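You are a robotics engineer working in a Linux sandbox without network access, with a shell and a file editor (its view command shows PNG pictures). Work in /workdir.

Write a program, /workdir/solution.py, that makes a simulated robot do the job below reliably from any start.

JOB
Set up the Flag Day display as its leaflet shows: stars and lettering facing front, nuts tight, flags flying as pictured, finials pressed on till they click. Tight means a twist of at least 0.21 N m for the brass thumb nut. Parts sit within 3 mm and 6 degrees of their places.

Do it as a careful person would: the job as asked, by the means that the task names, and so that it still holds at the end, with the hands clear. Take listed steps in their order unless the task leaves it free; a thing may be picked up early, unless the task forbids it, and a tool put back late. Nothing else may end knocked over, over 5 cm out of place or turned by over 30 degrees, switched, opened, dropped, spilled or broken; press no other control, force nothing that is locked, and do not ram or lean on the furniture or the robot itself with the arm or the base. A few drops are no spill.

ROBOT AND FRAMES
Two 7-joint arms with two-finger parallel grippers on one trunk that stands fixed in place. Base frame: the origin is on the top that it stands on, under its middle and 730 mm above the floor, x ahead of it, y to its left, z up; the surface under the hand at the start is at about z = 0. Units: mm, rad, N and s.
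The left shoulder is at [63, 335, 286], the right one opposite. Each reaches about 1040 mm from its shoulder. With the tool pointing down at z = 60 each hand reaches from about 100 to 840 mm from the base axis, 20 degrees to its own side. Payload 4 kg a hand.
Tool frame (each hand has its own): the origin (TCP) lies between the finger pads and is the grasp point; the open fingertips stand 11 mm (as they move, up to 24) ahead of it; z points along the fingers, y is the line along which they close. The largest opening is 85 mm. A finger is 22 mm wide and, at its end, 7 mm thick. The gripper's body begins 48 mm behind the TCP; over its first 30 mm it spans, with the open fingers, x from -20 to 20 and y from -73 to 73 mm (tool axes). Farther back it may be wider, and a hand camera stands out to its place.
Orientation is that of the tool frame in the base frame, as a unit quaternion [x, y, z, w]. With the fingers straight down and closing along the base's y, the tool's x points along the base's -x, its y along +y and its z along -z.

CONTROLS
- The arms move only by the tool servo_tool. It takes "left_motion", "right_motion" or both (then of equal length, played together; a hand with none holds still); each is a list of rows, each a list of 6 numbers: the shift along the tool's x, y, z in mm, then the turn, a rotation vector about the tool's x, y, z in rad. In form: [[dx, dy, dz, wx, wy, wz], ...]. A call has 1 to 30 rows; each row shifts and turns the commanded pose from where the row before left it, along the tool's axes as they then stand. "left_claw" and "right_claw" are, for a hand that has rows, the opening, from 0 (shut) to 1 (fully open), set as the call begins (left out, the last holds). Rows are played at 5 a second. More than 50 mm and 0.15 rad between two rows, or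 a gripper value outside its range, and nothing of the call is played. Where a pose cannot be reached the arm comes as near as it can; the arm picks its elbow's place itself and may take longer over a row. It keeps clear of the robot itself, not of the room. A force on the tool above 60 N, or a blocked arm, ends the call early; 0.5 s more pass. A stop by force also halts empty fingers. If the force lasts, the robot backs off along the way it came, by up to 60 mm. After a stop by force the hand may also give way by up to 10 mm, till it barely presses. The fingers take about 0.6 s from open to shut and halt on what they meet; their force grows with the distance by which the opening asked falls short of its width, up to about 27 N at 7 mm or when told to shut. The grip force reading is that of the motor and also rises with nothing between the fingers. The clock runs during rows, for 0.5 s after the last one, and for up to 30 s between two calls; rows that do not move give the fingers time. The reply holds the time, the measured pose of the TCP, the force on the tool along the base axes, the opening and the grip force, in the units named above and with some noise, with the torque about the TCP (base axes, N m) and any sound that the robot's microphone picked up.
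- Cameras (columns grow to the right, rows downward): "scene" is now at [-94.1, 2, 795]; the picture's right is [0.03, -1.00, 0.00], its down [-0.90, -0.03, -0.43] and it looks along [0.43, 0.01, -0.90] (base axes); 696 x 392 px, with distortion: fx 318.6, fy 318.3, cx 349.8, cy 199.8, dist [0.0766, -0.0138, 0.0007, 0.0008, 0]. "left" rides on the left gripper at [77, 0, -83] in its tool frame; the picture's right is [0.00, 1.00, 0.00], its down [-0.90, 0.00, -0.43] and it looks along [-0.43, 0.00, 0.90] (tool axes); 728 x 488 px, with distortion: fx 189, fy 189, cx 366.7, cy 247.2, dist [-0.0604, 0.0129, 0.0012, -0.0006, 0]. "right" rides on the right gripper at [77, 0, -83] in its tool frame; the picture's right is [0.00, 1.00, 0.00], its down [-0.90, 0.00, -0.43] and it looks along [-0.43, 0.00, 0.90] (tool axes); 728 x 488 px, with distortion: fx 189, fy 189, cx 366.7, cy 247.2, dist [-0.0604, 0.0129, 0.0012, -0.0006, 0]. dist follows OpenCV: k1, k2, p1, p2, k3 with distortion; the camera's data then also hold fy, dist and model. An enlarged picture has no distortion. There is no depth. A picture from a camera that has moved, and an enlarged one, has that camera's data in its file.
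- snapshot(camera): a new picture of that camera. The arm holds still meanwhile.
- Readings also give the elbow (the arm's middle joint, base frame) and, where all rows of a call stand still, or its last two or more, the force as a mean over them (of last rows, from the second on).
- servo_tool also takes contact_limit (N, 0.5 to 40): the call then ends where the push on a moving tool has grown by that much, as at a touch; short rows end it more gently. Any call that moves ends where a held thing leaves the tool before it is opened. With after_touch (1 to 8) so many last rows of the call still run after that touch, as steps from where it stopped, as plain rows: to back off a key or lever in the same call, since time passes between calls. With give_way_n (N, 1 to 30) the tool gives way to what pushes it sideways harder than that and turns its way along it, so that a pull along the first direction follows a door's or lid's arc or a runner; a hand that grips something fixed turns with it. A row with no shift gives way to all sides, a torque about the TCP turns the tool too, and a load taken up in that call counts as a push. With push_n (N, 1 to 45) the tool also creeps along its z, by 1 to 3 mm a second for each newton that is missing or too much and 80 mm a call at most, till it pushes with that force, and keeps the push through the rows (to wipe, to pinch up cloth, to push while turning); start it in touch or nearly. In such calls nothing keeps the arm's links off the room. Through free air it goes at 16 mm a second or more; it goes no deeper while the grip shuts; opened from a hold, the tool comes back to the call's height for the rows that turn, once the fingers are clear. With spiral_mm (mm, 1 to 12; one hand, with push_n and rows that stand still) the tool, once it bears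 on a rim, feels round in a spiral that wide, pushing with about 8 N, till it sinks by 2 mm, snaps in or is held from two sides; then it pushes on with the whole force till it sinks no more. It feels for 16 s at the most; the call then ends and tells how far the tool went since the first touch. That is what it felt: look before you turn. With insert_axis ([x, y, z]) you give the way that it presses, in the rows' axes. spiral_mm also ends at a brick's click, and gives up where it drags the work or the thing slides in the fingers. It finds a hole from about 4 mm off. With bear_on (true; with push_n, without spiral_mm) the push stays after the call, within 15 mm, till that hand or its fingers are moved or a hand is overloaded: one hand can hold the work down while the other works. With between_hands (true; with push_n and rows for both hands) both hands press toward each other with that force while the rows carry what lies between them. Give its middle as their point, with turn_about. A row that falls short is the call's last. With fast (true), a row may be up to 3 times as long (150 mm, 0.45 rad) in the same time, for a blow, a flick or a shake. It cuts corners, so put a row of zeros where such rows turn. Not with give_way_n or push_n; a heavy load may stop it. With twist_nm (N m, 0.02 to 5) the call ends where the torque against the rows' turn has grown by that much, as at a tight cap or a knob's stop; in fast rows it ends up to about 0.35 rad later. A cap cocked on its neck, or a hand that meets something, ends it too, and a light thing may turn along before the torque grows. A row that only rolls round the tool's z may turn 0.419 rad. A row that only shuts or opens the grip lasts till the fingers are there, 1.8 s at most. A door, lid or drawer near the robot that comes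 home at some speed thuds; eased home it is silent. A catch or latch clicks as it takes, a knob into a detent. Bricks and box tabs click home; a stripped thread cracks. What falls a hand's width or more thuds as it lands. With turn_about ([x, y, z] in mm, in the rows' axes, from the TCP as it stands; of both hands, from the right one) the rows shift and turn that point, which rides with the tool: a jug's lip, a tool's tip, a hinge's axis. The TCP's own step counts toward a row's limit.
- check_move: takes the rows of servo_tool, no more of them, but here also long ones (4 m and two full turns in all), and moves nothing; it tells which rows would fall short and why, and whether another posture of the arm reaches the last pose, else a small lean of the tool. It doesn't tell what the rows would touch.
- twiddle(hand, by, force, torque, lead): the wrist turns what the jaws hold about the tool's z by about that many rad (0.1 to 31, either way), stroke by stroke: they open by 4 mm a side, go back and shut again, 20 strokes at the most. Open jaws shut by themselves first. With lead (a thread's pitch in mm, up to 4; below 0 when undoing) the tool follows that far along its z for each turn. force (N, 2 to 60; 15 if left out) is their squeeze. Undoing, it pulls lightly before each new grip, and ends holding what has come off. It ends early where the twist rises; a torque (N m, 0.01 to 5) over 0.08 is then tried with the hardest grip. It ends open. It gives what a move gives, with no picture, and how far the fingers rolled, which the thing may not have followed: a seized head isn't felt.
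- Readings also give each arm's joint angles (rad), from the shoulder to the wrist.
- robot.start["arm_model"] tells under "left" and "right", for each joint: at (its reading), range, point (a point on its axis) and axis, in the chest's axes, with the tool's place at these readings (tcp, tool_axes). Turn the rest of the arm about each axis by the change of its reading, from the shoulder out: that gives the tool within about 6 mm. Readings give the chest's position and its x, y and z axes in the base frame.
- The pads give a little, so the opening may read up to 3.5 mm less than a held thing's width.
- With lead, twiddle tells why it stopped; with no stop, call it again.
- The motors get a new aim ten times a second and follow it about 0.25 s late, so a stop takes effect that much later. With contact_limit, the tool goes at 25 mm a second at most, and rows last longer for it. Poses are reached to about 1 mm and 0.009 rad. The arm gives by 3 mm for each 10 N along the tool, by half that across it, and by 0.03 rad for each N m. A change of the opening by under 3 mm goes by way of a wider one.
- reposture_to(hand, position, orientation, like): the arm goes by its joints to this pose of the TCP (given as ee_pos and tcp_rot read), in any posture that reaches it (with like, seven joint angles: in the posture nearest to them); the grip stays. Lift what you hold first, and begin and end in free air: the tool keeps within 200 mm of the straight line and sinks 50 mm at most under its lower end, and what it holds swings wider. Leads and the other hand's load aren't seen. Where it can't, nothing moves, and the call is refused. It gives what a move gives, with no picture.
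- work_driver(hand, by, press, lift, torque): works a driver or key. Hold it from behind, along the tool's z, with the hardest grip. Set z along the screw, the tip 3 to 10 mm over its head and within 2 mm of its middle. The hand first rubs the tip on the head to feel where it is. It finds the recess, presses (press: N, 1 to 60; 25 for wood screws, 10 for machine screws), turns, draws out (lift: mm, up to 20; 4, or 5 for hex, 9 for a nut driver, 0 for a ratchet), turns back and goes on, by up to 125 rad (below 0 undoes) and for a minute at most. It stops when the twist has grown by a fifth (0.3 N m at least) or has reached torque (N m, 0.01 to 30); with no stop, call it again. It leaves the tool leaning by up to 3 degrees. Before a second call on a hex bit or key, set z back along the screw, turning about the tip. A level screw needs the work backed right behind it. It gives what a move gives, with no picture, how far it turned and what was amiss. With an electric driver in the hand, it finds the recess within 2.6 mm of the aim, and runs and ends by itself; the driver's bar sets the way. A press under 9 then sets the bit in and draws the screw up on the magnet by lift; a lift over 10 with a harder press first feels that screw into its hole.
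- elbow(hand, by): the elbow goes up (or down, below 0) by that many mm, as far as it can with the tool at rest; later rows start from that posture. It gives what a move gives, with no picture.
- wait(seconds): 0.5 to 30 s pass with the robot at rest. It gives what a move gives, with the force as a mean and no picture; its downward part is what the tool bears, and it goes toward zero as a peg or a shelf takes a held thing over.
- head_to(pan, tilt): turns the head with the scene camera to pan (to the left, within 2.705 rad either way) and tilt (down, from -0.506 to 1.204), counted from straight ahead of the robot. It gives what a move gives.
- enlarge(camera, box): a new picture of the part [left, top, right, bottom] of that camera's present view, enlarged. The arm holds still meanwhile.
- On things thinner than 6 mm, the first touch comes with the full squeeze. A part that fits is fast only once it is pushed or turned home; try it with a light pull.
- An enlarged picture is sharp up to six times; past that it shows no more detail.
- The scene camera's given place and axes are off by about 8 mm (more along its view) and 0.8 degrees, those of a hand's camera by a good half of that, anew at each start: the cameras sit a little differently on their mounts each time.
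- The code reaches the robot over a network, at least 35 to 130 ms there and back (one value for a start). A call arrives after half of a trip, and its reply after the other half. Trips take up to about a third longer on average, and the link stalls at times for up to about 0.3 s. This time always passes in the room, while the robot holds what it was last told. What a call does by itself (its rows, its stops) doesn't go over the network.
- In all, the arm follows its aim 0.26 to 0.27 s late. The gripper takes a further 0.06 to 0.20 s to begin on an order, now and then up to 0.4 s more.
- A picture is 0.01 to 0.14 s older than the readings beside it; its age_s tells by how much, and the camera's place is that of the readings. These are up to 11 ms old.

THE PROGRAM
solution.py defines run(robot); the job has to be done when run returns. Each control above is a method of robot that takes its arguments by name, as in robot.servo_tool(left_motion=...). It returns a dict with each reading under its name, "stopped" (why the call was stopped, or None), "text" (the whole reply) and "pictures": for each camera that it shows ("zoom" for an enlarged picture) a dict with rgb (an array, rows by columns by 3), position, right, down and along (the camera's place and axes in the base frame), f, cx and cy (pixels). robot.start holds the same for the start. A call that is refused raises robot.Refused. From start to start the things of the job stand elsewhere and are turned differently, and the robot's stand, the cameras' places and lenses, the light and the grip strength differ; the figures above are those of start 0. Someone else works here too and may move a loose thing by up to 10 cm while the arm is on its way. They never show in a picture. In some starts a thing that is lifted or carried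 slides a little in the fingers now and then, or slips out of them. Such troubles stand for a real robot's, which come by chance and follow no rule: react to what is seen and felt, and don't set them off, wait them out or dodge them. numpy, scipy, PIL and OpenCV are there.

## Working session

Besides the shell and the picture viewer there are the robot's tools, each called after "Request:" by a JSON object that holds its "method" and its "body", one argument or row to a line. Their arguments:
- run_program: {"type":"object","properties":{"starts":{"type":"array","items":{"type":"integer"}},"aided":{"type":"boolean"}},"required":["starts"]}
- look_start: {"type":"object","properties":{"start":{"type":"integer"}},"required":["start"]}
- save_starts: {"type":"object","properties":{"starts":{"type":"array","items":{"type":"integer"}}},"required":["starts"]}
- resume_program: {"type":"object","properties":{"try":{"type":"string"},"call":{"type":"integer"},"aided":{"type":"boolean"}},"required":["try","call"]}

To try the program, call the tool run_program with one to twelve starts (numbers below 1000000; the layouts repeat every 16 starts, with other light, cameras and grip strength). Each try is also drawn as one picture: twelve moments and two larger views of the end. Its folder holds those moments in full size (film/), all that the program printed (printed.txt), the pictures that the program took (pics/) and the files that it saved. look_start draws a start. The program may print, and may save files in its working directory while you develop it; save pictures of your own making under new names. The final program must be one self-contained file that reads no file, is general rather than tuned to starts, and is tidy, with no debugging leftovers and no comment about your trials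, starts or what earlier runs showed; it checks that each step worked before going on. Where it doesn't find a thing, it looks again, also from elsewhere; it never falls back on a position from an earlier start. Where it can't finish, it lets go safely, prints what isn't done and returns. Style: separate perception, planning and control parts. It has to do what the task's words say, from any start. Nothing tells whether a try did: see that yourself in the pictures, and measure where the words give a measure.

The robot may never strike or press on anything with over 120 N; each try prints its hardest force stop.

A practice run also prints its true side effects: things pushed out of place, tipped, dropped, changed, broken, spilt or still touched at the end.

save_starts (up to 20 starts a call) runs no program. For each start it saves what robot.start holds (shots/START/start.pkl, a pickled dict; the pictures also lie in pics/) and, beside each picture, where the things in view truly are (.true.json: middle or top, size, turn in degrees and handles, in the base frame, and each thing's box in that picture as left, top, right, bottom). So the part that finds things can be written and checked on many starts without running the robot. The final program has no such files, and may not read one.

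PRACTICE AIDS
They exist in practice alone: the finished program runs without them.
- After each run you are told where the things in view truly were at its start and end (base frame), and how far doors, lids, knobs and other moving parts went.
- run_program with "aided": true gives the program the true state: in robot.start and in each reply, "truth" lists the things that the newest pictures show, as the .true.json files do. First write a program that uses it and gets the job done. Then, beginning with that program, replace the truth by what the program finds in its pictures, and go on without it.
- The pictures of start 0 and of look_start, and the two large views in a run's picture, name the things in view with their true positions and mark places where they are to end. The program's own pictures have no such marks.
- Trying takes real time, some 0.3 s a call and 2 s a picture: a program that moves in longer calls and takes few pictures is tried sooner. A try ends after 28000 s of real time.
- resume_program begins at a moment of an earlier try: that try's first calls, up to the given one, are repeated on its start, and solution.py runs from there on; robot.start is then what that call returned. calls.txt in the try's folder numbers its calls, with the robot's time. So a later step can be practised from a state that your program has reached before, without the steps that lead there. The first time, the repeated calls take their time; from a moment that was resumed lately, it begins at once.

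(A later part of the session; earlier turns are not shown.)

```bash
cd /workdir; sed -n 1,420p src/e_job.py
```

```text
# ======================================================================================
# The job
# ======================================================================================

def around(pose, points, margin):
    """The points as the pose carries them, spread out by the margin."""
    return np.vstack([carry(pose, points) + margin * way for way in np.vstack([np.eye(3), -np.eye(3)])])


def square(centre, half, top=0.0):
    return block((centre[0] - half, centre[0] + half), (centre[1] - half, centre[1] + half), (0, top))


class Workplace:
    """The robot at its table: gets the hands about and keeps what is known of the room up to date."""

    def __init__(self, robot):
        self.link = Link(robot)
        self.head, self.hands = Head(self.link), {side: Hand(self.link, side) for side in ("left", "right")}
        self.hand = None        # the hand that is at work; the other one is parked
        self.searches = 0       # how often a part has gone missing
        columns = [hand.arm.boxes(hand.posture)[0] for hand in self.hands.values()]
        self.room = Room(columns, min(-430.0, self.hands["right"].rightmost() - 12))

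    # ---- Getting about ----

    def other(self, hand):
        return self.hands["left" if hand.side == "right" else "right"]

    def obstacles(self, hand=None):
        other = self.other(hand or self.hand)
        return self.room.boxes() + other.arm.boxes(other.posture)

    def travel(self, goal, posture):
        self.hand.travel(goal, posture, self.obstacles())

    def park(self, hand):
        if np.abs(hand.posture - hand.arm.parked)[:6].max() > 0.1:
            hand.travel(hand.arm.forward(hand.arm.parked[None])[0][0], hand.arm.parked, self.obstacles(hand))

    def take_over(self, hand):
        """Brings that hand into play."""
        if self.hand is not hand:
            if self.hand:
                self.park(self.hand)
            self.hand = hand
        if not hand.calibrated:
            self.calibrate()

    def go_to_view(self, target, span, **wishes):
        """Brings a camera to where it sees the target: the working hand's or, if that cannot and is free, the other's."""
        first, second = self.hand, self.other(self.hand)
        for hand in [first, second] if first.calibrated and second.calibrated and not first.load else [first]:
            bulk, other = hand.bulk() if hand.load else hand_balls(FULL_OPENING), self.other(hand).arm
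            tool, posture, cost = best_viewpoint(hand.arm, target, span, bulk, self.room.boxes() + other.boxes(other.parked), **wishes)
            if np.isfinite(cost):
                if hand is second:
                    self.take_over(hand)
                if not hand.load:
                    hand.set_fingers(FULL_OPENING)
                return self.travel(tool, posture)
        raise Setback("no place to look from")

    # ---- Looking ----

    def look(self, points, screens=()):
        """A view from the working hand that knows what stands in the way."""
        fixed = TRUNK + [leaflet.boxes()[0] for leaflet in self.room.leaflets] + self.room.columns
        return self.hand.look(points, fixed + list(screens))

    def find_foot(self):
        """Finds the foot and the leaflets with the head's camera."""
        for pan in (-0.15, 0.3, -0.6):
            view = self.head.look(pan)
            leaflets = [Thing(LEAFLET, pose) for pose in find_leaflets(view)]
            view.screens = TRUNK + [box for hand in self.hands.values() for box in hand.arm.boxes(hand.posture)]
            view.screens += [leaflet.boxes()[0] for leaflet in leaflets]
            fits = [fit for _, fit in find_on_table(view, [standing(FOOT)], lambda point: 100 < point[0] < 650)]
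            if fits and leaflets:
                self.room.foot, self.room.leaflets = Thing(FOOT, max(fits, key=lambda fit: fit.count).pose), leaflets
                return
        raise Setback("the foot is not in sight")

    def calibrate(self):
        """Measures where the hand's camera really sits, and where the foot is, from views around the foot."""
        hand, foot, views = self.hand, self.room.foot, []
        span = max([260] + [box.corners()[:, 2].max() + 170 for box in boxes_of(self.room.mounted)])
        for offset, azimuth in ((0, -90), (-75, 180), (75, 180), (0, 90)):
            self.go_to_view(foot.pose[:3, 3] + offset * Y, span, azimuth=azimuth * DEG)
            if hand.camera.wood is None:
                hand.look()
            views.append(self.look(around(foot.pose, FOOT.points, 30), boxes_of(self.room.mounted)))
        guesses = [fit.pose for view in views[1:3] for _, fit in find_on_table(view, [standing(FOOT)])] if not self.room.mounted else []
        guess = min(guesses, key=lambda pose: distance(pose, foot.pose), default=foot.pose)
        fit, mount = fit_mount(views, hand.mount, guess)
        for view in views:
            view.pose = view.tool @ mount
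        pose = face_by_holes(FOOT, views, fit.pose) if not self.room.mounted else fit.pose
        if not fit.holds(0.6) or pose is None:
            raise Setback("the foot is not clear in the pictures")
        fit, hand.mount = fit_mount(views, mount, pose)
        trace("calibrated", fit.pose, fit)
        hand.calibrated = True
        self.room.move_foot(fit.pose)

    def refind_display(self):
        """Looks from two sides whether the foot, with what is mounted on it, has been moved, and where to."""
        def refined(pose):
            for view, screens in zip(views, fixed):
                view.screens = screens + [box.moved(pose @ inverse(foot.pose)) for box in boxes_of(self.room.mounted)]
            return fit_on_table(FOOT, views, pose, 6)

        foot, views = self.room.foot, []
        span, asides = (320, (-0.7, 0.7)) if self.hand.load in (PLINTH, ARCH) else (400, (0.0,))    # these block the view ahead
        for azimuth in (-90, 90):
            self.go_to_view(foot.pose[:3, 3], span, azimuth=azimuth * DEG, asides=asides)
            views.append(self.look(square(foot.pose[:3, 3], 230), self.hand.load_boxes()))
        fixed, top = [view.screens for view in views], [foot, *self.room.mounted[:2]][-1]
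        raised = (top.shape, shift(z=top.pose[2, 3]))
        found = [fit.pose for view in views for _, fit in find_on_table(view, [raised], lambda point: np.linalg.norm(point - top.pose[:3, 3]) < 170)]
        found = [min((pose, pose @ turn(np.pi * Z)), key=lambda option: angle_between(option, top.pose)) for pose in found]
        fit = max((refined(pose @ inverse(top.pose) @ foot.pose) for pose in [top.pose] + found), key=lambda option: option.score)
        trace("display", inverse(foot.pose) @ fit.pose, fit, show=(views[0], FOOT, fit.pose))
        if fit.holds(0.7) and np.linalg.norm(carry(fit.pose, FOOT.points) - carry(foot.pose, FOOT.points), axis=1).max() > 2:
            self.room.move_foot(fit.pose)

    def on_free_table(self, point):
        behind = any(y > 0 and abs(x) < LEAFLET_HALF for x, y, _ in (carry(inverse(leaflet.pose), point) for leaflet in self.room.leaflets))
        near = 30 < point[0] < 720 and point[1] < self.room.foot.pose[1, 3] + 500
        return near and not behind and self.room.foot.boxes()[0].gaps(point) > 5

    def note(self, outline, fit, views):
        """Enters a loose part that was seen, or sharpens what is known of it."""
        thing = Thing(PLAQUE if outline is PLAQUE_IN_HOLDER else outline, fit.pose, fit.score, outline)
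        if outline is ARCH:
            thing.pose = face_by_holes(ARCH, views, fit.pose)
        elif outline is PLAQUE_IN_HOLDER:
            thing.pose = face_by_lettering(views, fit.pose) if fit.holds(0.85, 0.6) and fit.count > 22 else None
        elif outline is PLAQUE:
            faced = face_by_stars(views, fit.pose)
            thing.pose, thing.face_known = (fit.pose, False) if faced is None else (faced, True)
        if thing.pose is None:
            return
        same = [known for known in self.room.known(thing.shape) if np.linalg.norm(known.middle() - thing.middle()) < 16]
        if all(known.certainty < thing.certainty for known in same):
            self.room.loose = [known for known in self.room.loose if known not in same] + [thing]
            if outline is PLAQUE_IN_HOLDER:
                self.room.stands[HOLDER] = self.room.known(PLAQUE)[0].pose @ shift(z=-HOLDER_FLOOR)

    def overlook(self, centre, azimuth=None):
        """A view of the table around that spot."""
        self.go_to_view(centre * (1, 1, 0), 330, azimuth=azimuth)
        return self.look(square(centre, 170), self.room.screens())

    def scan(self, centre):
        """Notes the parts that stand around that spot."""
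        view = self.overlook(centre)
        for shapes in ([PLINTH], [ARCH], [NUT, FINIAL], [PLAQUE]):
            for outline, fit in find_on_table(view, [standing(shape) for shape in shapes], self.on_free_table):
                trace("seen", outline.name, fit.pose, fit)
                self.note(outline, fit, [view])

    def examine(self, thing):
        """Looks from two sides how a loose part really lies; forgets it if it is not there."""
        shape, views = thing.shape, []
        across = unit(thing.pose[:3, 1] * (1, 1, 0) + 0.2 * Y)
        try:
            for side in (across, -across):
                self.go_to_view(thing.middle(), 210 + shape.reach, side=side)
                views.append(self.look(around(thing.pose, shape.points, 25), self.room.screens()))
        finally:
            self.room.loose.remove(thing)
        props = self.room.stand_boxes() + boxes_of(self.room.things())
        outline, fit = locate_loose(shape, views, thing.pose, self.room.stand_boxes(), props)
        trace("examined", outline.name, fit.pose, fit, show=(views[0], outline, fit.pose))
        trace("examined", show=(views[1], outline, fit.pose))
        if fit.holds(0.62):
            self.note(outline, fit, views)

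    def scan_rack(self):
        centre, views = self.room.foot.pose[:3, 3] - 270 * Y, []
        for dx in (90, -90):
            self.go_to_view(centre + (dx, 110, 100), 300, azimuth=-90 * DEG)
            views.append(self.look(square(centre, 190, 190), boxes_of(self.room.mounted)))
        rack = find_rack(views, np.arange(60, 620, 2.0), np.arange(centre[1] - 220, centre[1] + 150, 2.0))
        if len(filled_slots(views, rack)) < 3:      # too few staffs to tell where the rack stands
            rack = self.room.stands.get(RACK)
        if rack is None:
            raise Setback("the rack of flags is not in sight")
        slots = filled_slots(views, rack)
        trace("rack", rack, slots)
        self.room.loose = [thing for thing in self.room.loose if thing.shape not in FLAGS.values()]
        self.room.loose += [Thing(FLAGS[RACK_ORDER[k]], rack @ rack_slot(k)) for k in slots]
        self.room.stands[RACK] = rack
        beyond = RACK.moved(rack).corners()[:, 1].min() - BANNER_LENGTH
        edge = find_table_edge(views, np.arange(beyond - 250, beyond, 2.0))
        trace("edge", edge, beyond)
        self.room.right_limit = min(self.room.right_limit, beyond - 30 if edge is None else edge + 5)

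    def spots_from(self, near):
        """Spots that cover the table, from that one outwards."""
        spots = [np.array([x, self.room.foot.pose[1, 3] + dy, 0.0]) for x, dy in product((190, 420), (-220, -20, 180, 380))]
        return [near] + sorted(spots, key=lambda spot: np.linalg.norm(spot - near))

    def survey(self):
        for hand in self.hands.values():
            self.park(hand)
        self.find_foot()
        with suppress(Setback):     # its camera is best measured while the foot is bare
            self.take_over(self.hands["left"])
        self.take_over(self.hands["right"])
        foot = self.room.foot.pose[:3, 3]
        for dx, dy in ((110, 0), (-130, 0), (-40, 250)):
            self.scan(foot + (dx, dy, 0))
        self.scan_rack()
        for spot in self.spots_from(foot + (-100, 100, 0))[:6]:
            if any(self.room.missing(shape, self.room.things()) for shape in KIT if shape not in FLAGS.values()):
                with suppress(Setback):
                    self.scan(spot)
        for thing in self.room.things():
            trace(thing.shape.name, thing.pose, thing.certainty)

    def look_again(self, shape, near):
        """Looks for a missing part, from ever other sides: near that spot, and everywhere if there is no other one to go on with."""
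        def unclaimed(point):
            return self.on_free_table(point) and all(np.linalg.norm((point - thing.middle())[:2]) > 12 for thing in self.room.loose)

        self.searches += 1
        if shape in FLAGS.values():
            return self.scan_rack()
        known, spots = len(self.room.known(shape)), self.spots_from(near)
        itinerary = [(0.0, near), (2.0, near)] + ([] if known else list(product((0.0, 2.0), spots[1:])))
        for azimuth, spot in itinerary:
            with suppress(Setback):
                found = find_on_table(self.overlook(spot, azimuth + self.searches), ways_to_lie(shape), unclaimed)
                for _, fit in sorted(found, key=lambda pair: -pair[1].score)[:2]:
                    trace("seen", shape.name, fit.pose, fit)
                    self.room.loose.append(Thing(shape, fit.pose))
                    self.examine(self.room.loose[-1])
                    if len(self.room.known(shape)) > known:
                        return

    def sight_flag(self, step, finial=None):
        """Where the flag of that step really is and how its banner flies; None if it, or the finial on it, is not there."""
        flag = Thing(step.shape, sagged(step.goal(), SOCKET_DEPTH / 2))
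        banner, normal = flag.boxes()[1], self.room.foot.pose[:3, 1]
        top = carry(flag.pose @ finial_seat(flag.shape.colour), FINIAL.points)
        screens = boxes_of(thing for thing in self.room.mounted if thing not in (step.thing, finial))
        best, needed = None, 0.45
        for attempt in range(3):
            if attempt or not self.hand.sees(np.vstack([banner.corners(), top]), normal):
                azimuth = (None, 90 * DEG, -90 * DEG)[attempt]
                self.go_to_view(banner.pose[:3, 3], 190 + 40 * attempt, azimuth=azimuth, across=normal, asides=(0.0, -0.8, 0.8))
            view = self.look(np.vstack([around(flag.pose, flag.shape.points, 15), around(np.eye(4), top, 8), banner.corners()]), screens)
            fits = fit_crowned_staff(flag.shape, view, flag.pose) if finial else [fit_mounted_staff(flag.shape, view, flag.pose)]
            pose, agreement = find_banner(flag.shape, view, fits[0].pose)
            trace("flag", *fits, inverse(flag.pose) @ pose, agreement, show=(view, flag.shape, fits[0].pose))
            if all(fit.holds(0.4) for fit in fits) and agreement > needed:
                best, needed = pose, agreement
            if needed > (0.85 if finial else 0.45):
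                break
        return best


class Handling:
    """Takes one part, in the working hand, from where it lies to the seat of its step."""

    def __init__(self, place, step):
        self.place, self.room, self.hand = place, place.room, place.hand
        self.step, self.shape = step, step.shape
        self.like = np.eye(4)       # how the part is to be turned in its seat, among the turns that are alike
        self.correction = np.eye(4)     # takes the seat to where the hand's camera sees it
        self.source = None          # the part as it lay
        self.grip = None            # the grip that was tried on it
        self.taken_at = None        # the tool's pose when it took the part
        self.way_out = Z            # the way the hand came in

    def goal(self):
        return self.correction @ self.step.goal() @ self.like

    def offset(self):
        """Where the held part is, in the frame of its seat."""
        return inverse(self.goal()) @ self.hand.held

    def tool_for(self, offset):
        return self.goal() @ offset @ inverse(self.hand.in_hand)

    # ---- Taking and letting go ----

    def fetch(self, plan):
        hand, thing, grip = self.hand, plan.thing, plan.grip.tool
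        hand.set_fingers(self.step.width + self.step.play)
        self.place.travel(plan.pick.hover, plan.pick.posture)
        self.room.loose.remove(thing)
        view = hand.look(around(thing.pose, self.shape.points, 12), boxes_of([self.room.foot] + self.room.mounted) + self.room.stand_boxes())
        if self.shape in FLAGS.values() and upright(thing.pose):
            view.screens += thing.boxes()[1:]
            fit, needed = fit_staff(self.shape, view, plan.pick.part, -150, 0.008), 0.55
        else:
            fit, needed = fit_on_table(thing.outline or self.shape, [view], plan.pick.part, 8), 0.62
        trace("pick", self.step.name, plan.pick.part, fit, show=(view, self.shape, fit.pose))
        if not fit.holds(needed) or distance(fit.pose, thing.pose) > 8:
            raise Setback(f"the part for the {self.step.name} is not where it was")
        self.room.loose = [other for other in self.room.loose if not thing.overlaps(other)]
        goal, self.way_out = fit.pose @ grip, unit(plan.pick.hover[:3, 3] - (plan.pick.part @ grip)[:3, 3])
        self.grip = plan.grip
        hand.feel_towards(goal, 6.0)
        if distance(hand.tool, goal) > 4:
            raise Setback(f"the fingers met something on their way to the part for the {self.step.name}")
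        hand.squeeze()
        if not hand.holds(self.step.width):
            raise Setback(f"the fingers missed the part for the {self.step.name}")
        self.source, self.taken_at = replace(thing, pose=fit.pose), hand.tool
        hand.load, hand.in_hand = self.shape, frame((inverse(hand.tool) @ goal)[:3, 3] * (1, 0, 1)) @ inverse(grip)
        hand.move_by(self.source.way_out(), 10.0)

    def let_go(self):
        self.hand.set_fingers(max(self.step.width, self.hand.opening) + 5)
        self.hand.load = None
        self.hand.move_by(HOVER * self.way_out)

    def put_back(self):
        """Sets the held part down where it was taken from."""
        back = Handling(self.place, self.step.towards(self.source.pose))
        back.hover()
        if back.step.entry > 1:
            back.enter(np.eye(4), 4.0)
        self.hand.feel_towards(frame(-8 * back.way_out) @ back.tool_for(LEVEL), 4.0, 1.5)
        back.let_go()
        self.room.loose.append(replace(self.source, pose=back.goal()))

    def set_down(self):
        """Lowers the part, as it is held, onto a free spot of the table."""
        hand, bulk = self.hand, self.hand.bulk()
        lowest = (carry(hand.tool, bulk[:, :3])[:, 2] - bulk[:, 3]).min()
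        tools = np.array([shift(*(spot - hand.held[:3, 3])[:2], 30 - lowest) @ hand.tool for spot in self.room.free_spots()])
        costs, postures = rate(hand.arm, tools[:, None], bulk, self.place.obstacles())
        if not np.isfinite(costs.min()):
            raise DeadEnd(f"there is no room to set the {self.step.name} down")
        self.place.travel(tools[costs.argmin()], postures[costs.argmin()])
        hand.feel_towards(shift(z=-45) @ hand.aim, 3.0, 2.0)
        self.way_out = Z
        self.let_go()

    # ---- Measuring ----

    def sight_held_staff(self):
        """Finds the held flag's staff in a close picture of its lower end; if that is not where it was, in a wide one first."""
        def locate(in_hand, margin, swing):
            screens = boxes_of(self.room.mounted) + [Box.spanning((-12, 12), (-6, 6), (-20, 24)).moved(hand.tool)]
            view = self.place.look(around(hand.tool @ in_hand, np.outer((0, 90), Z), margin), screens)
            fit = locate_held_staff(self.shape, view, view.tool @ in_hand, hand.pads, swing)
            trace("staff", inverse(view.tool @ hand.in_hand) @ fit.pose, fit, show=(view, self.shape, fit.pose))
            return view, fit

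        hand = self.hand
        sights = [locate(hand.in_hand, 26, 35.0)]
        if not sights[0][1].holds(0.73, 0.33):
            wide, rough = locate(hand.in_hand, 75, 110.0)
            if distance(rough.pose, sights[0][1].pose) > 5:
                sights.append(locate(inverse(wide.tool) @ rough.pose, 26, 8.0))
        return max(sights, key=lambda sight: sight[1].support + sight[1].weakest)

    def measure_grip(self, slide=2.0):
        """Measures how the part sits in the fingers; slide is how far it may have slid along its own z.
        Returns how far that is from what was thought."""
        hand, shape, before = self.hand, self.shape, self.hand.in_hand
        if not hand.holds(self.step.width):
            raise Setback(f"the {self.step.name} slipped out of the fingers")
        if shape in FLAGS.values():
            view, fit = self.sight_held_staff()
        else:
            view = self.place.look(around(hand.held, shape.points, 12), boxes_of(self.room.mounted))
            fit = locate_held(shape, view, view.tool @ hand.in_hand, hand.pads, slide)
        trace("in hand", inverse(view.tool @ hand.in_hand) @ fit.pose, fit, show=(view, shape, fit.pose))
        if fit.holds(0.5):
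            hand.in_hand = inverse(view.tool) @ fit.pose
        return np.linalg.norm(carry(hand.in_hand, shape.points) - carry(before, shape.points), axis=1).max()

    def measure_base(self):
        """Measures the part that this one goes on, in the same pose of the hand. Returns whether it is plainly in its place."""
        if not self.step.base:
            return True
        base, seat = self.step.base.thing, self.step.goal()
        screens = self.hand.load_boxes()
        screens += boxes_of(thing for thing in self.room.mounted if thing is not base and (base.shape is FOOT or thing.shape is not PLINTH))
        if base.shape in FLAGS.values():
            view = self.place.look(carry(seat, block((-25, 25), (-25, 25), (-60, 30))), screens + base.boxes()[1:])
            fit, play = fit_staff(base.shape, view, base.pose, SOCKET_DEPTH / 2, 0.003), 11.0
        else:
            view = self.place.look(around(base.pose, base.shape.points, 10), screens)
            fit, play = fit_pose(base.shape, [view], base.pose, base.pose, (1, 1, 0, 0, 0, 0.01), 4), 2.2
        trace("base", (inverse(seat) @ fit.pose @ inverse(base.pose) @ seat)[:3, 3], fit, show=(view, base.shape, fit.pose))
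        near = distance(fit.pose @ inverse(base.pose) @ seat, seat) < play
        self.correction = fit.pose @ inverse(base.pose) if near and fit.holds(0.5) else np.eye(4)
        return near and fit.holds(0.65)

    def hover(self, tried=None):
        """Brings the held part over its seat, and measures both there."""
        doubted = False
        for _ in range(5):
            reach = plan_hover(self.hand.arm, self.step, inverse(self.hand.in_hand), self.place.obstacles(), tried)
            self.like, self.way_out = inverse(self.step.goal()) @ reach.part, self.step.way_out()
            self.place.travel(reach.hover, reach.posture)
            moved = self.measure_grip()
            if self.taken_at is not None and self.shape in FLAGS.values() and moved < 4:
                self.source.pose = self.taken_at @ self.hand.in_hand
            self.taken_at = None
            if moved > 7:
                continue
            if self.measure_base() or doubted:
                return
            self.place.refind_display()
            doubted = True
        raise Setback(f"the {self.step.name} cannot be brought over its seat")

    # ---- Seating ----
```

```bash
cd /workdir; sed -n 420,790p src/e_job.py; cat dev/tail.py
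```

```text
    def enter(self, stance, depth, rounds=(2, 8, 14)):
        """Feels the held part, in that pose relative to its seat, into the seat's mouth and that much deeper.
        rounds tells how many spots are tried from one measuring to the next."""
        hand, mouth = self.hand, self.step.entry
        leeway = 12.0 if self.shape in (PLAQUE, *FLAGS.values()) else 5.0       # how far it may have slid in the fingers unseen

        def tool_at(height):
            return self.tool_for(stance @ shift(*search.aim, height))

        for number, pecks in enumerate(rounds):
            if number:
                hand.move_by(18 * self.way_out)
                self.measure_grip(0.4)
                self.measure_base()
            search = HoleSearch()
            hand.feel_towards(tool_at(mouth + 3), 4.0)
            for peck in range(pecks):
                top = tool_at((inverse(stance) @ self.offset())[2, 3] + 1.5 * (peck > 0))
                rows = rows_between(hand.aim, top, 3.0) + [STILL] + rows_between(top, tool_at(mouth - depth - 2.5), 0.8)
                hand.play(rows[:29] + [STILL], contact_limit=3.0)
                *spot, height = (inverse(stance) @ self.offset())[:3, 3]
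                trace("enter", search.aim, inverse(stance) @ self.offset())
                if not hand.holds(self.step.width):
                    raise Setback(f"the {self.step.name} slipped out of the fingers")
                if height < mouth - depth:
                    hand.in_hand = hand.in_hand @ shift(*-(spot + search.aim) / 2)
                    return
                if height > mouth + leeway:
                    raise Setback(f"something is in the way of the {self.step.name}")
                search.missed_at(np.array(spot))
            if abs(mouth - height) > 0.9 and self.shape not in (PLINTH, ARCH):      # these two rock on their studs
                hand.in_hand = hand.in_hand @ shift(z=mouth - height)
        raise Setback(f"the {self.step.name} does not go in")

    def touch_off(self):
        """Touches the top of the stud beside the nut's bore, which tells how far the nut stands out of the fingers."""
        hand, mouth, beside = self.hand, self.step.entry, frame(4 * self.hand.tool[:3, 1])
        hand.feel_towards(beside @ self.tool_for(shift(z=mouth + 4)), 3.0)
        if not hand.press_towards(beside @ self.tool_for(shift(z=mouth - 6)), 2.5):
            raise Setback(f"the stud for the {self.step.name} is not felt")
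        trace("touch off", self.offset())
        hand.in_hand = hand.in_hand @ shift(z=mouth - self.offset()[2, 3])
        hand.move_by(4 * self.way_out)
        self.measure_grip(0.1)

    def stir(self):
        """Moves a part that has caught on a stud's shoulder to and fro, in ever other directions, while it bears on it."""
        push = self.hand.reading("force") @ self.goal()[:3, :2]
        self.hand.in_hand = self.hand.in_hand @ shift(*-np.clip(0.3 * push, -1, 1))      # yields to a push from the side
        height, beats = self.offset()[2, 3], np.arange(1, 29)
        sways = 1.3 * np.sin(beats * np.pi / 4) * np.array([np.cos(0.13 * beats), np.sin(0.13 * beats)])
        offsets = [shift(x, y, height - min(0.4 * beat, 1.5 + 0.04 * beat)) @ turn(0.005 * np.sin(0.55 * beat) * Z)
                   for x, y, beat in zip(*sways, beats)]
        self.hand.play(rows_through([self.hand.aim] + [self.tool_for(offset) for offset in offsets]))

    def slide_home(self):
        hand, leeway = self.hand, 9.0 if self.shape in FLAGS.values() else 4.0       # a staff may have slid in the fingers unseen
        for attempt in range(8):
            if attempt:
                self.stir()
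                trace("stirred", self.offset())
            if self.offset()[2, 3] > 6:
                hand.feel_towards(self.tool_for(shift(z=3)), 6.0, 2.5)
            touched = hand.press_towards(self.tool_for(shift(z=min(self.offset()[2, 3], 0) - 6)), 4.0 + 0.7 * attempt)
            trace("home", self.offset())
            if self.offset()[2, 3] < -2.5:      # it has slid past its seat
                break
            if touched and self.offset()[2, 3] < (leeway if attempt > 1 else 2.5):
                return
        raise Setback(f"the {self.step.name} does not come home")

    def slot_in(self):
        """Sets the plaque in with its held end first, and draws that end against the end of the slot."""
        hand, end = self.hand, np.sign(inverse(self.hand.in_hand)[0, 3]) * X

        def slanted(inset, height, angle):
            return frame((PLAQUE_HALF - inset) * end + height * Z) @ turn(angle * np.cross(Z, end)) @ frame(-PLAQUE_HALF * end)

        self.enter(slanted(6, 0, 6 * DEG), 4.0)
        for height, angle, force in ((5, 6 * DEG, 4.0), (1, 0.0, 4.0), (-3, 0.0, 6.0)):
            inset = PLAQUE_HALF - carry(inverse(self.goal()) @ hand.aim @ hand.in_hand, PLAQUE_HALF * end) @ end
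            hand.feel_towards(self.tool_for(slanted(inset + 0.5, height, angle)), force, 1.0)
            touched = hand.press_towards(frame((inset + 5) * self.goal()[:3, :3] @ end) @ hand.aim, 2.5)
            trace("drawn", self.offset())
        if not touched or self.offset()[2, 3] > 6:
            raise Setback(f"the {self.step.name} does not settle in its slot")

    def press_on(self):
        """Presses the finial on till it clicks: as it is held, and if it slides in the fingers, on its point."""
        hand, clicks = self.hand, self.place.link.clicks
        for depth, force in ((5.5, 11.0), (9.0, 14.0)):
            touched = hand.press_towards(self.tool_for(shift(z=-depth)), force)
            trace("pressed", force, self.offset())
            if self.place.link.clicks > clicks:
                return
        if not touched or np.linalg.norm(self.offset()[:3, 3]) > 2.5:
            raise Setback(f"the {self.step.name} does not go onto the staff")
        hand.set_fingers(self.step.width + 5)
        hand.load = None
        for force in (16.0, 26.0):
            tips, over = hand.aim @ shift(z=fingertip(4)), self.goal() @ shift(z=FINIAL_HEIGHT + 12)
            hand.glide(frame(over[:3, 3] - tips[:3, 3]) @ hand.aim, 10.0)
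            hand.set_fingers(4.0)
            hand.press_towards(frame(-26 * self.way_out) @ hand.aim, force)
            if self.place.link.clicks > clicks:
                return hand.move_by(12 * self.way_out)
        raise Setback(f"the {self.step.name} does not click")

    def screw_down(self):
        """Turns the nut, which is held on the start of its thread, stroke by stroke till it is tight."""
        hand, width, goal, lead = self.hand, self.step.width, self.goal(), THREAD_PITCH / (2 * np.pi)
        back, forth = free_roll(hand.arm, hand.posture, hand_balls(width + 9) + (0, 0, -3, 0), self.place.obstacles())
        trace("roll", back, forth)
        if forth - back < 0.7:
            raise Setback(f"no room to turn the {self.step.name}")
        first = [self.tool_for(shift(z=THREAD_LENGTH - 0.5 - lead * roll) @ turn(-roll * Z))
                 for roll in np.arange(0, min(forth, 3.0) + 0.01, 0.13)]
        hand.play(rows_through([hand.aim] + first))
        turned = roll = 0.13 * (len(first) - 1)
        hand.load, seated = None, False
        for _ in range(int(75 / (forth - back)) + 3):
            height = 0.0 if seated else max(THREAD_LENGTH - lead * turned, 0.0)
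            start = goal @ shift(z=height) @ turn(-back * Z) @ grip_at(2.3, 0, 0, 0, width).tool
            there = hand.aim @ turn((back - roll) * Z)
            hand.play([STILL] * 2 + rolling_rows(back - roll) + rows_between(there, start, 5.0), width + 8)
            if seated:
                hand.squeeze()
                twists = []
                for _ in range(int(min(2.4, forth - back) / 0.15)):
                    hand.play(rolling_rows(0.15), 0.0)
                    twists.append(-hand.reading("torque") @ hand.tool[:3, 2])
                trace("twists", np.array(twists))
                if max(twists) > TIGHT:
                    return
                roll, seated = back + 0.15 * len(twists), False
            else:
                reply = hand.play([STILL] * 3 + rolling_rows(forth - back, min(height, lead * (forth - back))), 0.0, twist_nm=0.16)
                roll = back + (-heading(inverse(goal @ turn(-back * Z)) @ hand.tool @ TOOL_DOWN) + 0.3) % (2 * np.pi) - 0.3
                turned, seated = turned + roll - back, bool(reply["stopped"])
                trace("stroke", turned, hand.posture, hand.reading("elbow"))
                if not hand.holds(width):
                    raise Setback(f"the {self.step.name} is not on its stud")
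        raise Setback(f"the {self.step.name} does not get tight")

    def insert(self):
        if self.shape is PLAQUE:
            self.slot_in()
        elif self.shape is NUT:
            self.touch_off()
            self.enter(np.eye(4), 1.3)
            self.screw_down()
        elif self.shape is FINIAL:
            self.enter(np.eye(4), 3.0, rounds=(2, 2, 3))
            self.press_on()
        else:
            self.enter(np.eye(4), 6.0)
            self.slide_home()

    def turn_flag(self, plan, angle):
        """Turns a flag in its socket by its finial."""
        hand, finial = self.hand, plan.pick.part
        self.way_out = finial[:3, 2]
        hand.set_fingers(self.step.width + self.step.play)
        self.place.travel(plan.pick.hover, plan.pick.posture)
        hand.feel_towards(finial @ plan.grip.tool, 3.0)
        if distance(hand.tool, finial @ plan.grip.tool) < 5:
            hand.squeeze()
        if hand.holds(self.step.width):
            hand.glide(finial @ turn(angle * Z) @ plan.grip.tool, 1.0)
        self.let_go()

    def back_out(self):
        """Draws the held part out of its seat, if it is in or near it."""
        x, y, height = self.offset()[:3, 3]
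        if np.hypot(x, y) < 25 and -30 < height < self.step.entry + 15:
            self.hand.feel_towards(frame((self.step.entry + 20 - height) * self.way_out) @ self.hand.aim, 10.0)

    def seat(self):
        for attempt in range(4):
            try:
                if attempt == 2:
                    self.place.refind_display()
                self.hover(self.goal() if attempt else None)
                checkpoint(self.place, step=self.step, like=self.like)
                return self.insert()
            except Setback as setback:
                trace("setback while seating:", setback)
                if not self.hand.load or not self.hand.holds(self.step.width):
                    raise
                self.back_out()
        raise Setback(f"the {self.step.name} cannot be seated")

    def inspect(self):
        """Checks that the part sits in its place, and enters it as mounted; or else, if it is there at all, as loose."""
        goal = self.step.goal() @ self.like
        if self.shape in FLAGS.values():
            self.step.thing = Thing(self.shape, sagged(goal, SOCKET_DEPTH / 2))
            self.room.mounted.append(self.step.thing)
            try:
                pose = self.place.sight_flag(self.step)
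            finally:
                self.room.mounted.pop()
                self.step.thing = None
        elif self.shape is FINIAL:
            pose = goal
        else:
            screens = boxes_of(thing for thing in [self.room.foot] + self.room.mounted if self.shape is not PLINTH)
            view = self.place.look(around(goal, self.shape.points, 12), screens)
            fit = locate_seated(self.shape, view, goal)
            trace("inspect", self.step.name, goal, fit, show=(view, self.shape, fit.pose))
            pose = fit.pose if fit.holds(0.3) else None
        true_state(self.place, self.step)
        if pose is None:
            raise Setback(f"the {self.step.name} is not seen in its place")
        askew = (inverse(goal) @ pose)[2, 3] > 2.8 or goal[:3, 2] @ pose[:3, 2] < np.cos(4.5 * DEG)
        if askew and self.shape is not NUT and not self.step.retaken:
            trace("MISPLACED", inverse(goal) @ pose)
            self.step.retaken = True
            self.room.loose.append(Thing(self.shape, pose, np.inf))
            raise Setback(f"the {self.step.name} sits askew")
        if self.shape in FLAGS.values():
            goal = sagged(goal, SOCKET_DEPTH / 2) @ turn(heading(inverse(goal) @ pose) * Z)
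        self.step.thing = Thing(self.shape, goal)
        self.room.mounted.append(self.step.thing)

    def break_off(self):
        """After a setback: frees the hand, and returns the spot near which the part should be."""
        hand = self.hand
        if self.grip:
            self.grip.cost += 0.15      # so that another one gets its turn
        if hand.load and hand.holds(self.step.width):
            try:
                self.put_back()
            except Setback as setback:
                trace("not put back:", setback)
                hand.feel_towards(shift(z=45) @ hand.aim, 10.0)
                self.set_down()
        else:
            hand.load = None
            hand.set_fingers(max(self.step.width, hand.opening) + 5)
            hand.feel_towards(frame(40 * self.way_out) @ hand.aim, 10.0)
        return hand.tool[:3, 3] * (1, 1, 0)


class Job:
    """Goes through the leaflet's steps, and tries again after setbacks."""
    SETBACKS = 10       # in a row
    DETOURS = 16        # in all

    def __init__(self, robot):
        self.place = Workplace(robot)
        self.arms = [hand.arm for hand in self.place.hands.values()]
        self.foot, self.stages = leaflet_steps()
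        self.handling = None
        self.last_spot = None       # where a part was last missed
        self.detours = 0

    def persist(self, action):
        for remaining in reversed(range(self.SETBACKS)):
            try:
                return action()
            except Setback as setback:
                trace("SETBACK", setback)
                if self.handling:
                    handling, self.handling = self.handling, None
                    self.last_spot = handling.break_off()
                if not remaining:
                    raise

    def do_one_of(self, steps):
        place, room, shape = self.place, self.place.room, steps[0].shape
        checkpoint(place)
        if room.missing(shape, room.things()) and (self.last_spot is not None or not room.known(shape)):
            place.look_again(shape, room.foot.pose[:3, 3] if self.last_spot is None else self.last_spot)
        self.last_spot = None
        if not room.known(shape):
            raise DeadEnd(f"no part for the {steps[0].name} is to be found")
        things = room.known(shape)[:len(steps)]
        plan = plan_stage(self.arms, self.tolls(), steps, things, room) if things[0].face_known else None
        if plan is None:
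            return self.make_ready(steps[0], things[0])
        handling = self.fetch(plan)
        handling.seat()
        handling.let_go()
        self.handling, self.last_spot = None, plan.step.goal()[:3, 3]
        handling.inspect()
        self.last_spot = None

    def fetch(self, plan):
        trace("plan", plan.step.name, plan.arm.side, plan.cost, plan.grip.tool, plan.step.goal())
        self.place.take_over(self.place.hands[plan.arm.side])
        self.handling = Handling(self.place, plan.step)
        self.handling.fetch(plan)
        return self.handling

    def make_ready(self, step, thing):
        """Moves or turns a part that cannot be seated from where it lies."""
        room = self.place.room
        plan = plan_detour(self.arms, self.tolls(), step, thing, room)
        self.detours += 1
        if self.detours > self.DETOURS:
            raise DeadEnd(f"the part for the {step.name} cannot be made ready")
        if plan is None:
            room.loose.remove(thing)
            raise Setback(f"the part for the {step.name} cannot be got at")
        handling = self.fetch(plan)
        handling.source, handling.taken_at = replace(plan.thing, pose=plan.step.seat, outline=None), None
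        handling.put_back()
        self.handling, self.last_spot = None, plan.step.seat[:3, 3]
        if step.shape not in FLAGS.values():
            self.place.examine(room.loose[-1])

    def do_all(self):
        if self.foot.thing is None:
            self.persist(self.place.survey)
            self.foot.thing = self.place.room.foot
        for steps in self.stages:
            while todo := [step for step in steps if step.thing is None]:
                self.persist(lambda: self.do_one_of(todo))
        checkpoint(self.place)
        for tolerance in STRAIGHT:
            if not any([self.persist(lambda: self.straighten(finial, tolerance)) for finial in self.stages[-1]]):
                return
        raise Setback("the flags do not stay straight")

    def straighten(self, finial, tolerance):
        """Looks how the flag under that finial flies and, if need be, turns it. Returns whether it had to."""
        place, flag = self.place, finial.base
        pose = place.sight_flag(flag, finial.thing)
        if pose is None:
            raise Setback(f"the {flag.name} is not seen with its finial")
        flag.thing.pose = pose
        finial.thing.pose, twist = finial.goal(), flag.twist()
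        trace("twist", flag.name, twist / DEG)
        true_state(place, flag)
        if abs(twist) < tolerance:
            return False
        plan = plan_regrip(self.arms, self.tolls(), finial, place.room)
        place.take_over(place.hands[plan.arm.side])
        self.handling = Handling(place, finial)
        self.handling.turn_flag(plan, -twist)
        self.handling, flag.thing.pose = None, pose @ turn(-twist * Z)
        return True

    def tolls(self):
        """What it costs to bring each hand into play."""
        return {side: 0.0 if hand is self.place.hand else 0.25 if hand.calibrated else 0.5 for side, hand in self.place.hands.items()}

    def undone(self):
        return [step.name for steps in self.stages for step in steps if step.thing is None]


def run(robot):
    job = Job(robot)
    try:
        job.do_all()
    except (Setback, DeadEnd) as reason:
        trace('STOPPED', reason)
        print(f"Stopped, because {reason}. Not done: {', '.join(job.undone()) or 'the last check'}.")
    if job.place.hand and not job.place.hand.load:
        with suppress(Setback):
            job.place.park(job.place.hand)


# ---------------- development only ----------------
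import warnings as _w; _w.filterwarnings('ignore', message='Gimbal')
import os as _os, pickle as _pickle, time as _time, traceback as _tb, sys as _sys
_LOG = open('log.txt', 'w', buffering=1); _N = [0, 0]; _T0 = _time.time()
def _f(a):
    if isinstance(a, Fit): return 'fit[sup %.2f/%.2f n %d v %s mr %s sd %s]' % (a.support, a.weakest, a.count, np.round(a.values[:3], 2), np.round(a.values[3:6] * 1e3, 1), np.round(a.spread[:3], 2))
    if isinstance(a, np.ndarray) and a.shape == (4, 4): return '<%.2f %.2f %.2f | %.2f %.2f %.2f>' % (*a[:3, 3], *(Rotation.from_matrix(a[:3, :3]).as_euler('xyz') / DEG))
    if isinstance(a, np.ndarray): return str(np.round(a, 2).tolist())
    if isinstance(a, (float, np.floating)): return '%.2f' % a
    return str(a)
def trace(*a, show=None):
    tag = ''
    if show:
        v, shape, pose = show; im = v.rgb.copy()
        pts, n, h = visible_edges(shape, inverse(v.pose) @ pose, v)
        for u, hh in zip(v.project(carry(pose, pts)), h): cv2.circle(im, (int(u[0] * 16), int(u[1] * 16)), 12, (255, 255, 0) if hh else (0, 255, 0), -1, cv2.LINE_AA, 4)
        _N[1] += 1; tag = ' @o%03d' % _N[1]; cv2.imwrite('o%03d.jpg' % _N[1], im[:, :, ::-1], [1, 90])
    _LOG.write('* ' + ' '.join(_f(x) for x in a) + tag + '\n')
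def true_state(job, step):
    t = job.link.readings.get('truth'); key = step.shape.name.split()[0]
    if t:
        for x in (t['things'] if isinstance(t, dict) else t):
            if key in x['name'] and ('flag' in x['name']) == ('flag' in step.shape.name or key == 'plaque') and np.linalg.norm(np.array(x['centre']) - step.goal()[:3, 3]) < 140: _LOG.write('  truth %s\n' % {k: v for k, v in x.items() if k != 'box'})
_SHAPES = {s.name: s for s in [FOOT, PLINTH, ARCH, NUT, FINIAL, LEAFLET, PLAQUE, *FLAGS.values()]}
_SHAPES['in holder'] = PLAQUE_IN_HOLDER; _JOB = []
_init = Job.__init__
def _init2(self, robot): _init(self, robot); _JOB[:] = [self]
Job.__init__ = _init2
def _name(s): return s and next(k for k, v in _SHAPES.items() if v is s)
def _state(job):
    P = job.place; steps = [job.foot] + [s for st in job.stages for s in st]; T = P.room.things()
    ix = lambda t: T.index(t) if t in T else None
    return dict(things=[(t.shape.name, t.pose, t.certainty, _name(t.outline)) for t in T], steps={s.name: ix(s.thing) for s in steps},
                room={k: [ix(t) for t in getattr(P.room, k)] for k in ('leaflets', 'loose', 'mounted')},
                stands={'rack' if b is RACK else 'holder': p for b, p in P.room.stands.items()}, searches=P.searches, limit=P.room.right_limit, hand=P.hand.side, wood=P.head.camera.wood,
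                hands={s: (h.stated_mount, h.mount, h.calibrated, h.camera.wood, h.load and h.load.name, h.in_hand, h.aim) for s, h in P.hands.items()},
                readings={k: v for k, v in P.link.readings.items() if k != 'pictures'}, start=P.link.robot.first, last=job.last_spot,
                source=job.handling and job.handling.source and job.handling.source.pose)
def checkpoint(place, step=None, **extra):
    _pickle.dump((_state(_JOB[0]), step and step.name, extra), open('state_%d.pkl' % _N[0], 'wb')); _LOG.write('# checkpoint %d\n' % _N[0])
def _restore(robot, path):
    S, stepname, extra = _pickle.load(open(path, 'rb')); now = robot.start; robot.start = robot.first = S['start']
    job = Job(robot); P = job.place; P.link.readings.update(S['readings']); P.link.readings.update({k: v for k, v in now.items() if k != 'pictures'})
    T = [Thing(_SHAPES[t[0]], t[1], t[2], _SHAPES.get(t[3]) if len(t) > 3 else None) for t in S['things']]; P.room.foot = T[0]
    for k, v in S['room'].items(): setattr(P.room, k, [T[i] for i in v])
    steps = {s.name: s for s in [job.foot] + [s for st in job.stages for s in st]}
    for n, i in S['steps'].items(): steps[n].thing = None if i is None else T[i]
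    if isinstance(S['stands'], dict): P.room.stands = {RACK if k == 'rack' else HOLDER: p for k, p in S['stands'].items()}; P.searches = S['searches']
    else: P.room.stands = {k: p @ inverse(k.pose) for p, h in S['stands'][2:] for k in (RACK, HOLDER) if np.allclose(h, k.half)}
    P.room.right_limit = S['limit']; P.hand = P.hands[S['hand']]; P.head.camera.wood = S['wood']; job.last_spot = S.get('last')
    for s, (sm, m, c, w, l, ih, aim) in S['hands'].items():
        h = P.hands[s]; h.aim = aim; h.stated_mount, h.mount, h.calibrated, h.camera.wood, h.load, h.in_hand = sm, m, c, w, l and _SHAPES[l], ih
    if stepname:
        H = job.handling = Handling(P, steps[stepname]); H.like = extra.get('like'); H.way_out = H.goal()[:3, 2]
        if S.get('source') is not None: H.source = Thing(H.shape, S['source'])
    return job
def _short(l):
    for a, b in (('np.float64', ''), (" hand): the force on the tool changed by as much as was asked; the commanded pose now lies on the row's line, as far along as the tool got", ') TOUCH'), ('stopped=stopped in ', ''), ("'camera': ", ''), ("'contact_limit'", 'lim'), ("'right_claw'", 'claw'), ("'left_claw'", 'claw'), (', ', ' '), ('[0.0 0.0 0.0]', '0')): l = l.replace(a, b)
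    return l
class _Spy:
    def __init__(s, r): s.r, s.start, s.first, s.Refused = r, r.start, r.start, r.Refused
    def __getattr__(s, name):
        def call(**k):
            side = k.get('hand') or ('left' if 'left_motion' in k else 'right'); rows = k.get(side + '_motion')
            a = {x: (round(y, 2) if isinstance(y, float) else y) for x, y in k.items() if 'motion' not in x and x not in ('position', 'orientation', 'like', 'hand')}
            try: r = getattr(s.r, name)(**k)
            except s.Refused as e: _LOG.write('REFUSED %s %s from %s to %s at %s %s\n' % (name, side, _f(_JOB[0].place.hands[side].posture), _f(np.array(k.get('like', 0))), _f(np.array(k.get('position', 0))), e)); raise
            _N[0] += 1; line = '%d %s %s' % (_N[0], name[:5], a or '')
            if rows: line += ' %dr%s' % (len(rows), _f(np.sum(rows, axis=0)[:3]))
            if side + '_ee_pos' in r and name not in ('head_to',):
                line += ' %s t%.0f p%s F%s w%s g%.0f' % (side[0], r['clock'], r[side + '_ee_pos'], r[side + '_force'], r[side + '_gripper_width'], r[side + '_grasp_force'])
                if 'like' in k: line += ' dq%.2f' % np.abs(np.array(k['like']) - r[side + '_joint angles']).max()
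                known = tuple(x + ':' for x in r)
                line += ' ' + ' | '.join(l for l in r['text'].split('\n') if l.strip() and not l.startswith(known))
                line += ''.join(' %s=%s' % (x, r[x]) for x in r if r[x] is not None and 'joints allow' not in x and not x.startswith('stopped in') and x not in ('text', 'pictures', 'clock', 'truth') and not x.startswith(('left_', 'right_', 'chest', 'head ')))
            _LOG.write(_short(line) + '\n'); return r
        return call
_look = Hand.look
def _keep(self, *a, **k):
    v = _look(self, *a, **k)
    _pickle.dump(dict(png=cv2.imencode('.png', v.rgb)[1], pose=v.pose, f=v.f, centre=v.centre, wood=v.wood, tool=v.tool, opening=self.opening, in_hand=self.in_hand,
                      screens=[(type(b).__name__, b.pose, b.half) for b in v.screens]), open('v%d.pkl' % _N[0], 'wb')); return v
Hand.look = _keep
_fetch = Handling.fetch; DROP = {}
def _fetch_and_drop(self, plan):
    _fetch(self, plan)
    if 'truth' in self.place.link.robot.first and self.step.name in DROP:
        up, tip = DROP.pop(self.step.name); h = self.hand; trace('TEST DROP', up, tip)
        h.glide(shift(z=up) @ h.aim @ turn(tip * Y)); h.play([STILL] * 2, self.step.width + 6); h.squeeze()
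    if 'truth' in self.place.link.robot.first and self.step.name in SHIFT:
        dx, dy, a = SHIFT.pop(self.step.name); trace('TEST SHIFT', self.room.foot.pose); self.room.move_foot(shift(dx, dy) @ self.room.foot.pose @ turn(a * Z))
SHIFT = {}; DROPS = {}
Handling.fetch = _fetch_and_drop
_run = run
def run(robot):
    spy = _Spy(robot)
    t = robot.start.get('truth')
    for x in ((t['things'] if isinstance(t, dict) else t) if t else []):
        for k, v in DROPS.items():
            if 'foot' in x['name'] and np.linalg.norm(np.array(x['centre'][:2]) - k) < 4: DROP.update(v)
    try:
        if RESUME:
            _N[0] = int(RESUME.split('_')[-1][:-4]); experiment(_restore(spy, RESUME))
        else: _run(spy)
    except Exception: _LOG.write(_tb.format_exc()); print(_tb.format_exc()[-600:])
    _LOG.write('END real %.0f s\n' % (_time.time() - _T0))
def experiment(job):
    if job.handling: H = job.handling; H.measure_grip(); H.insert(); H.let_go(); H.inspect(); job.handling = None
    job.do_all()
RESUME = None
```

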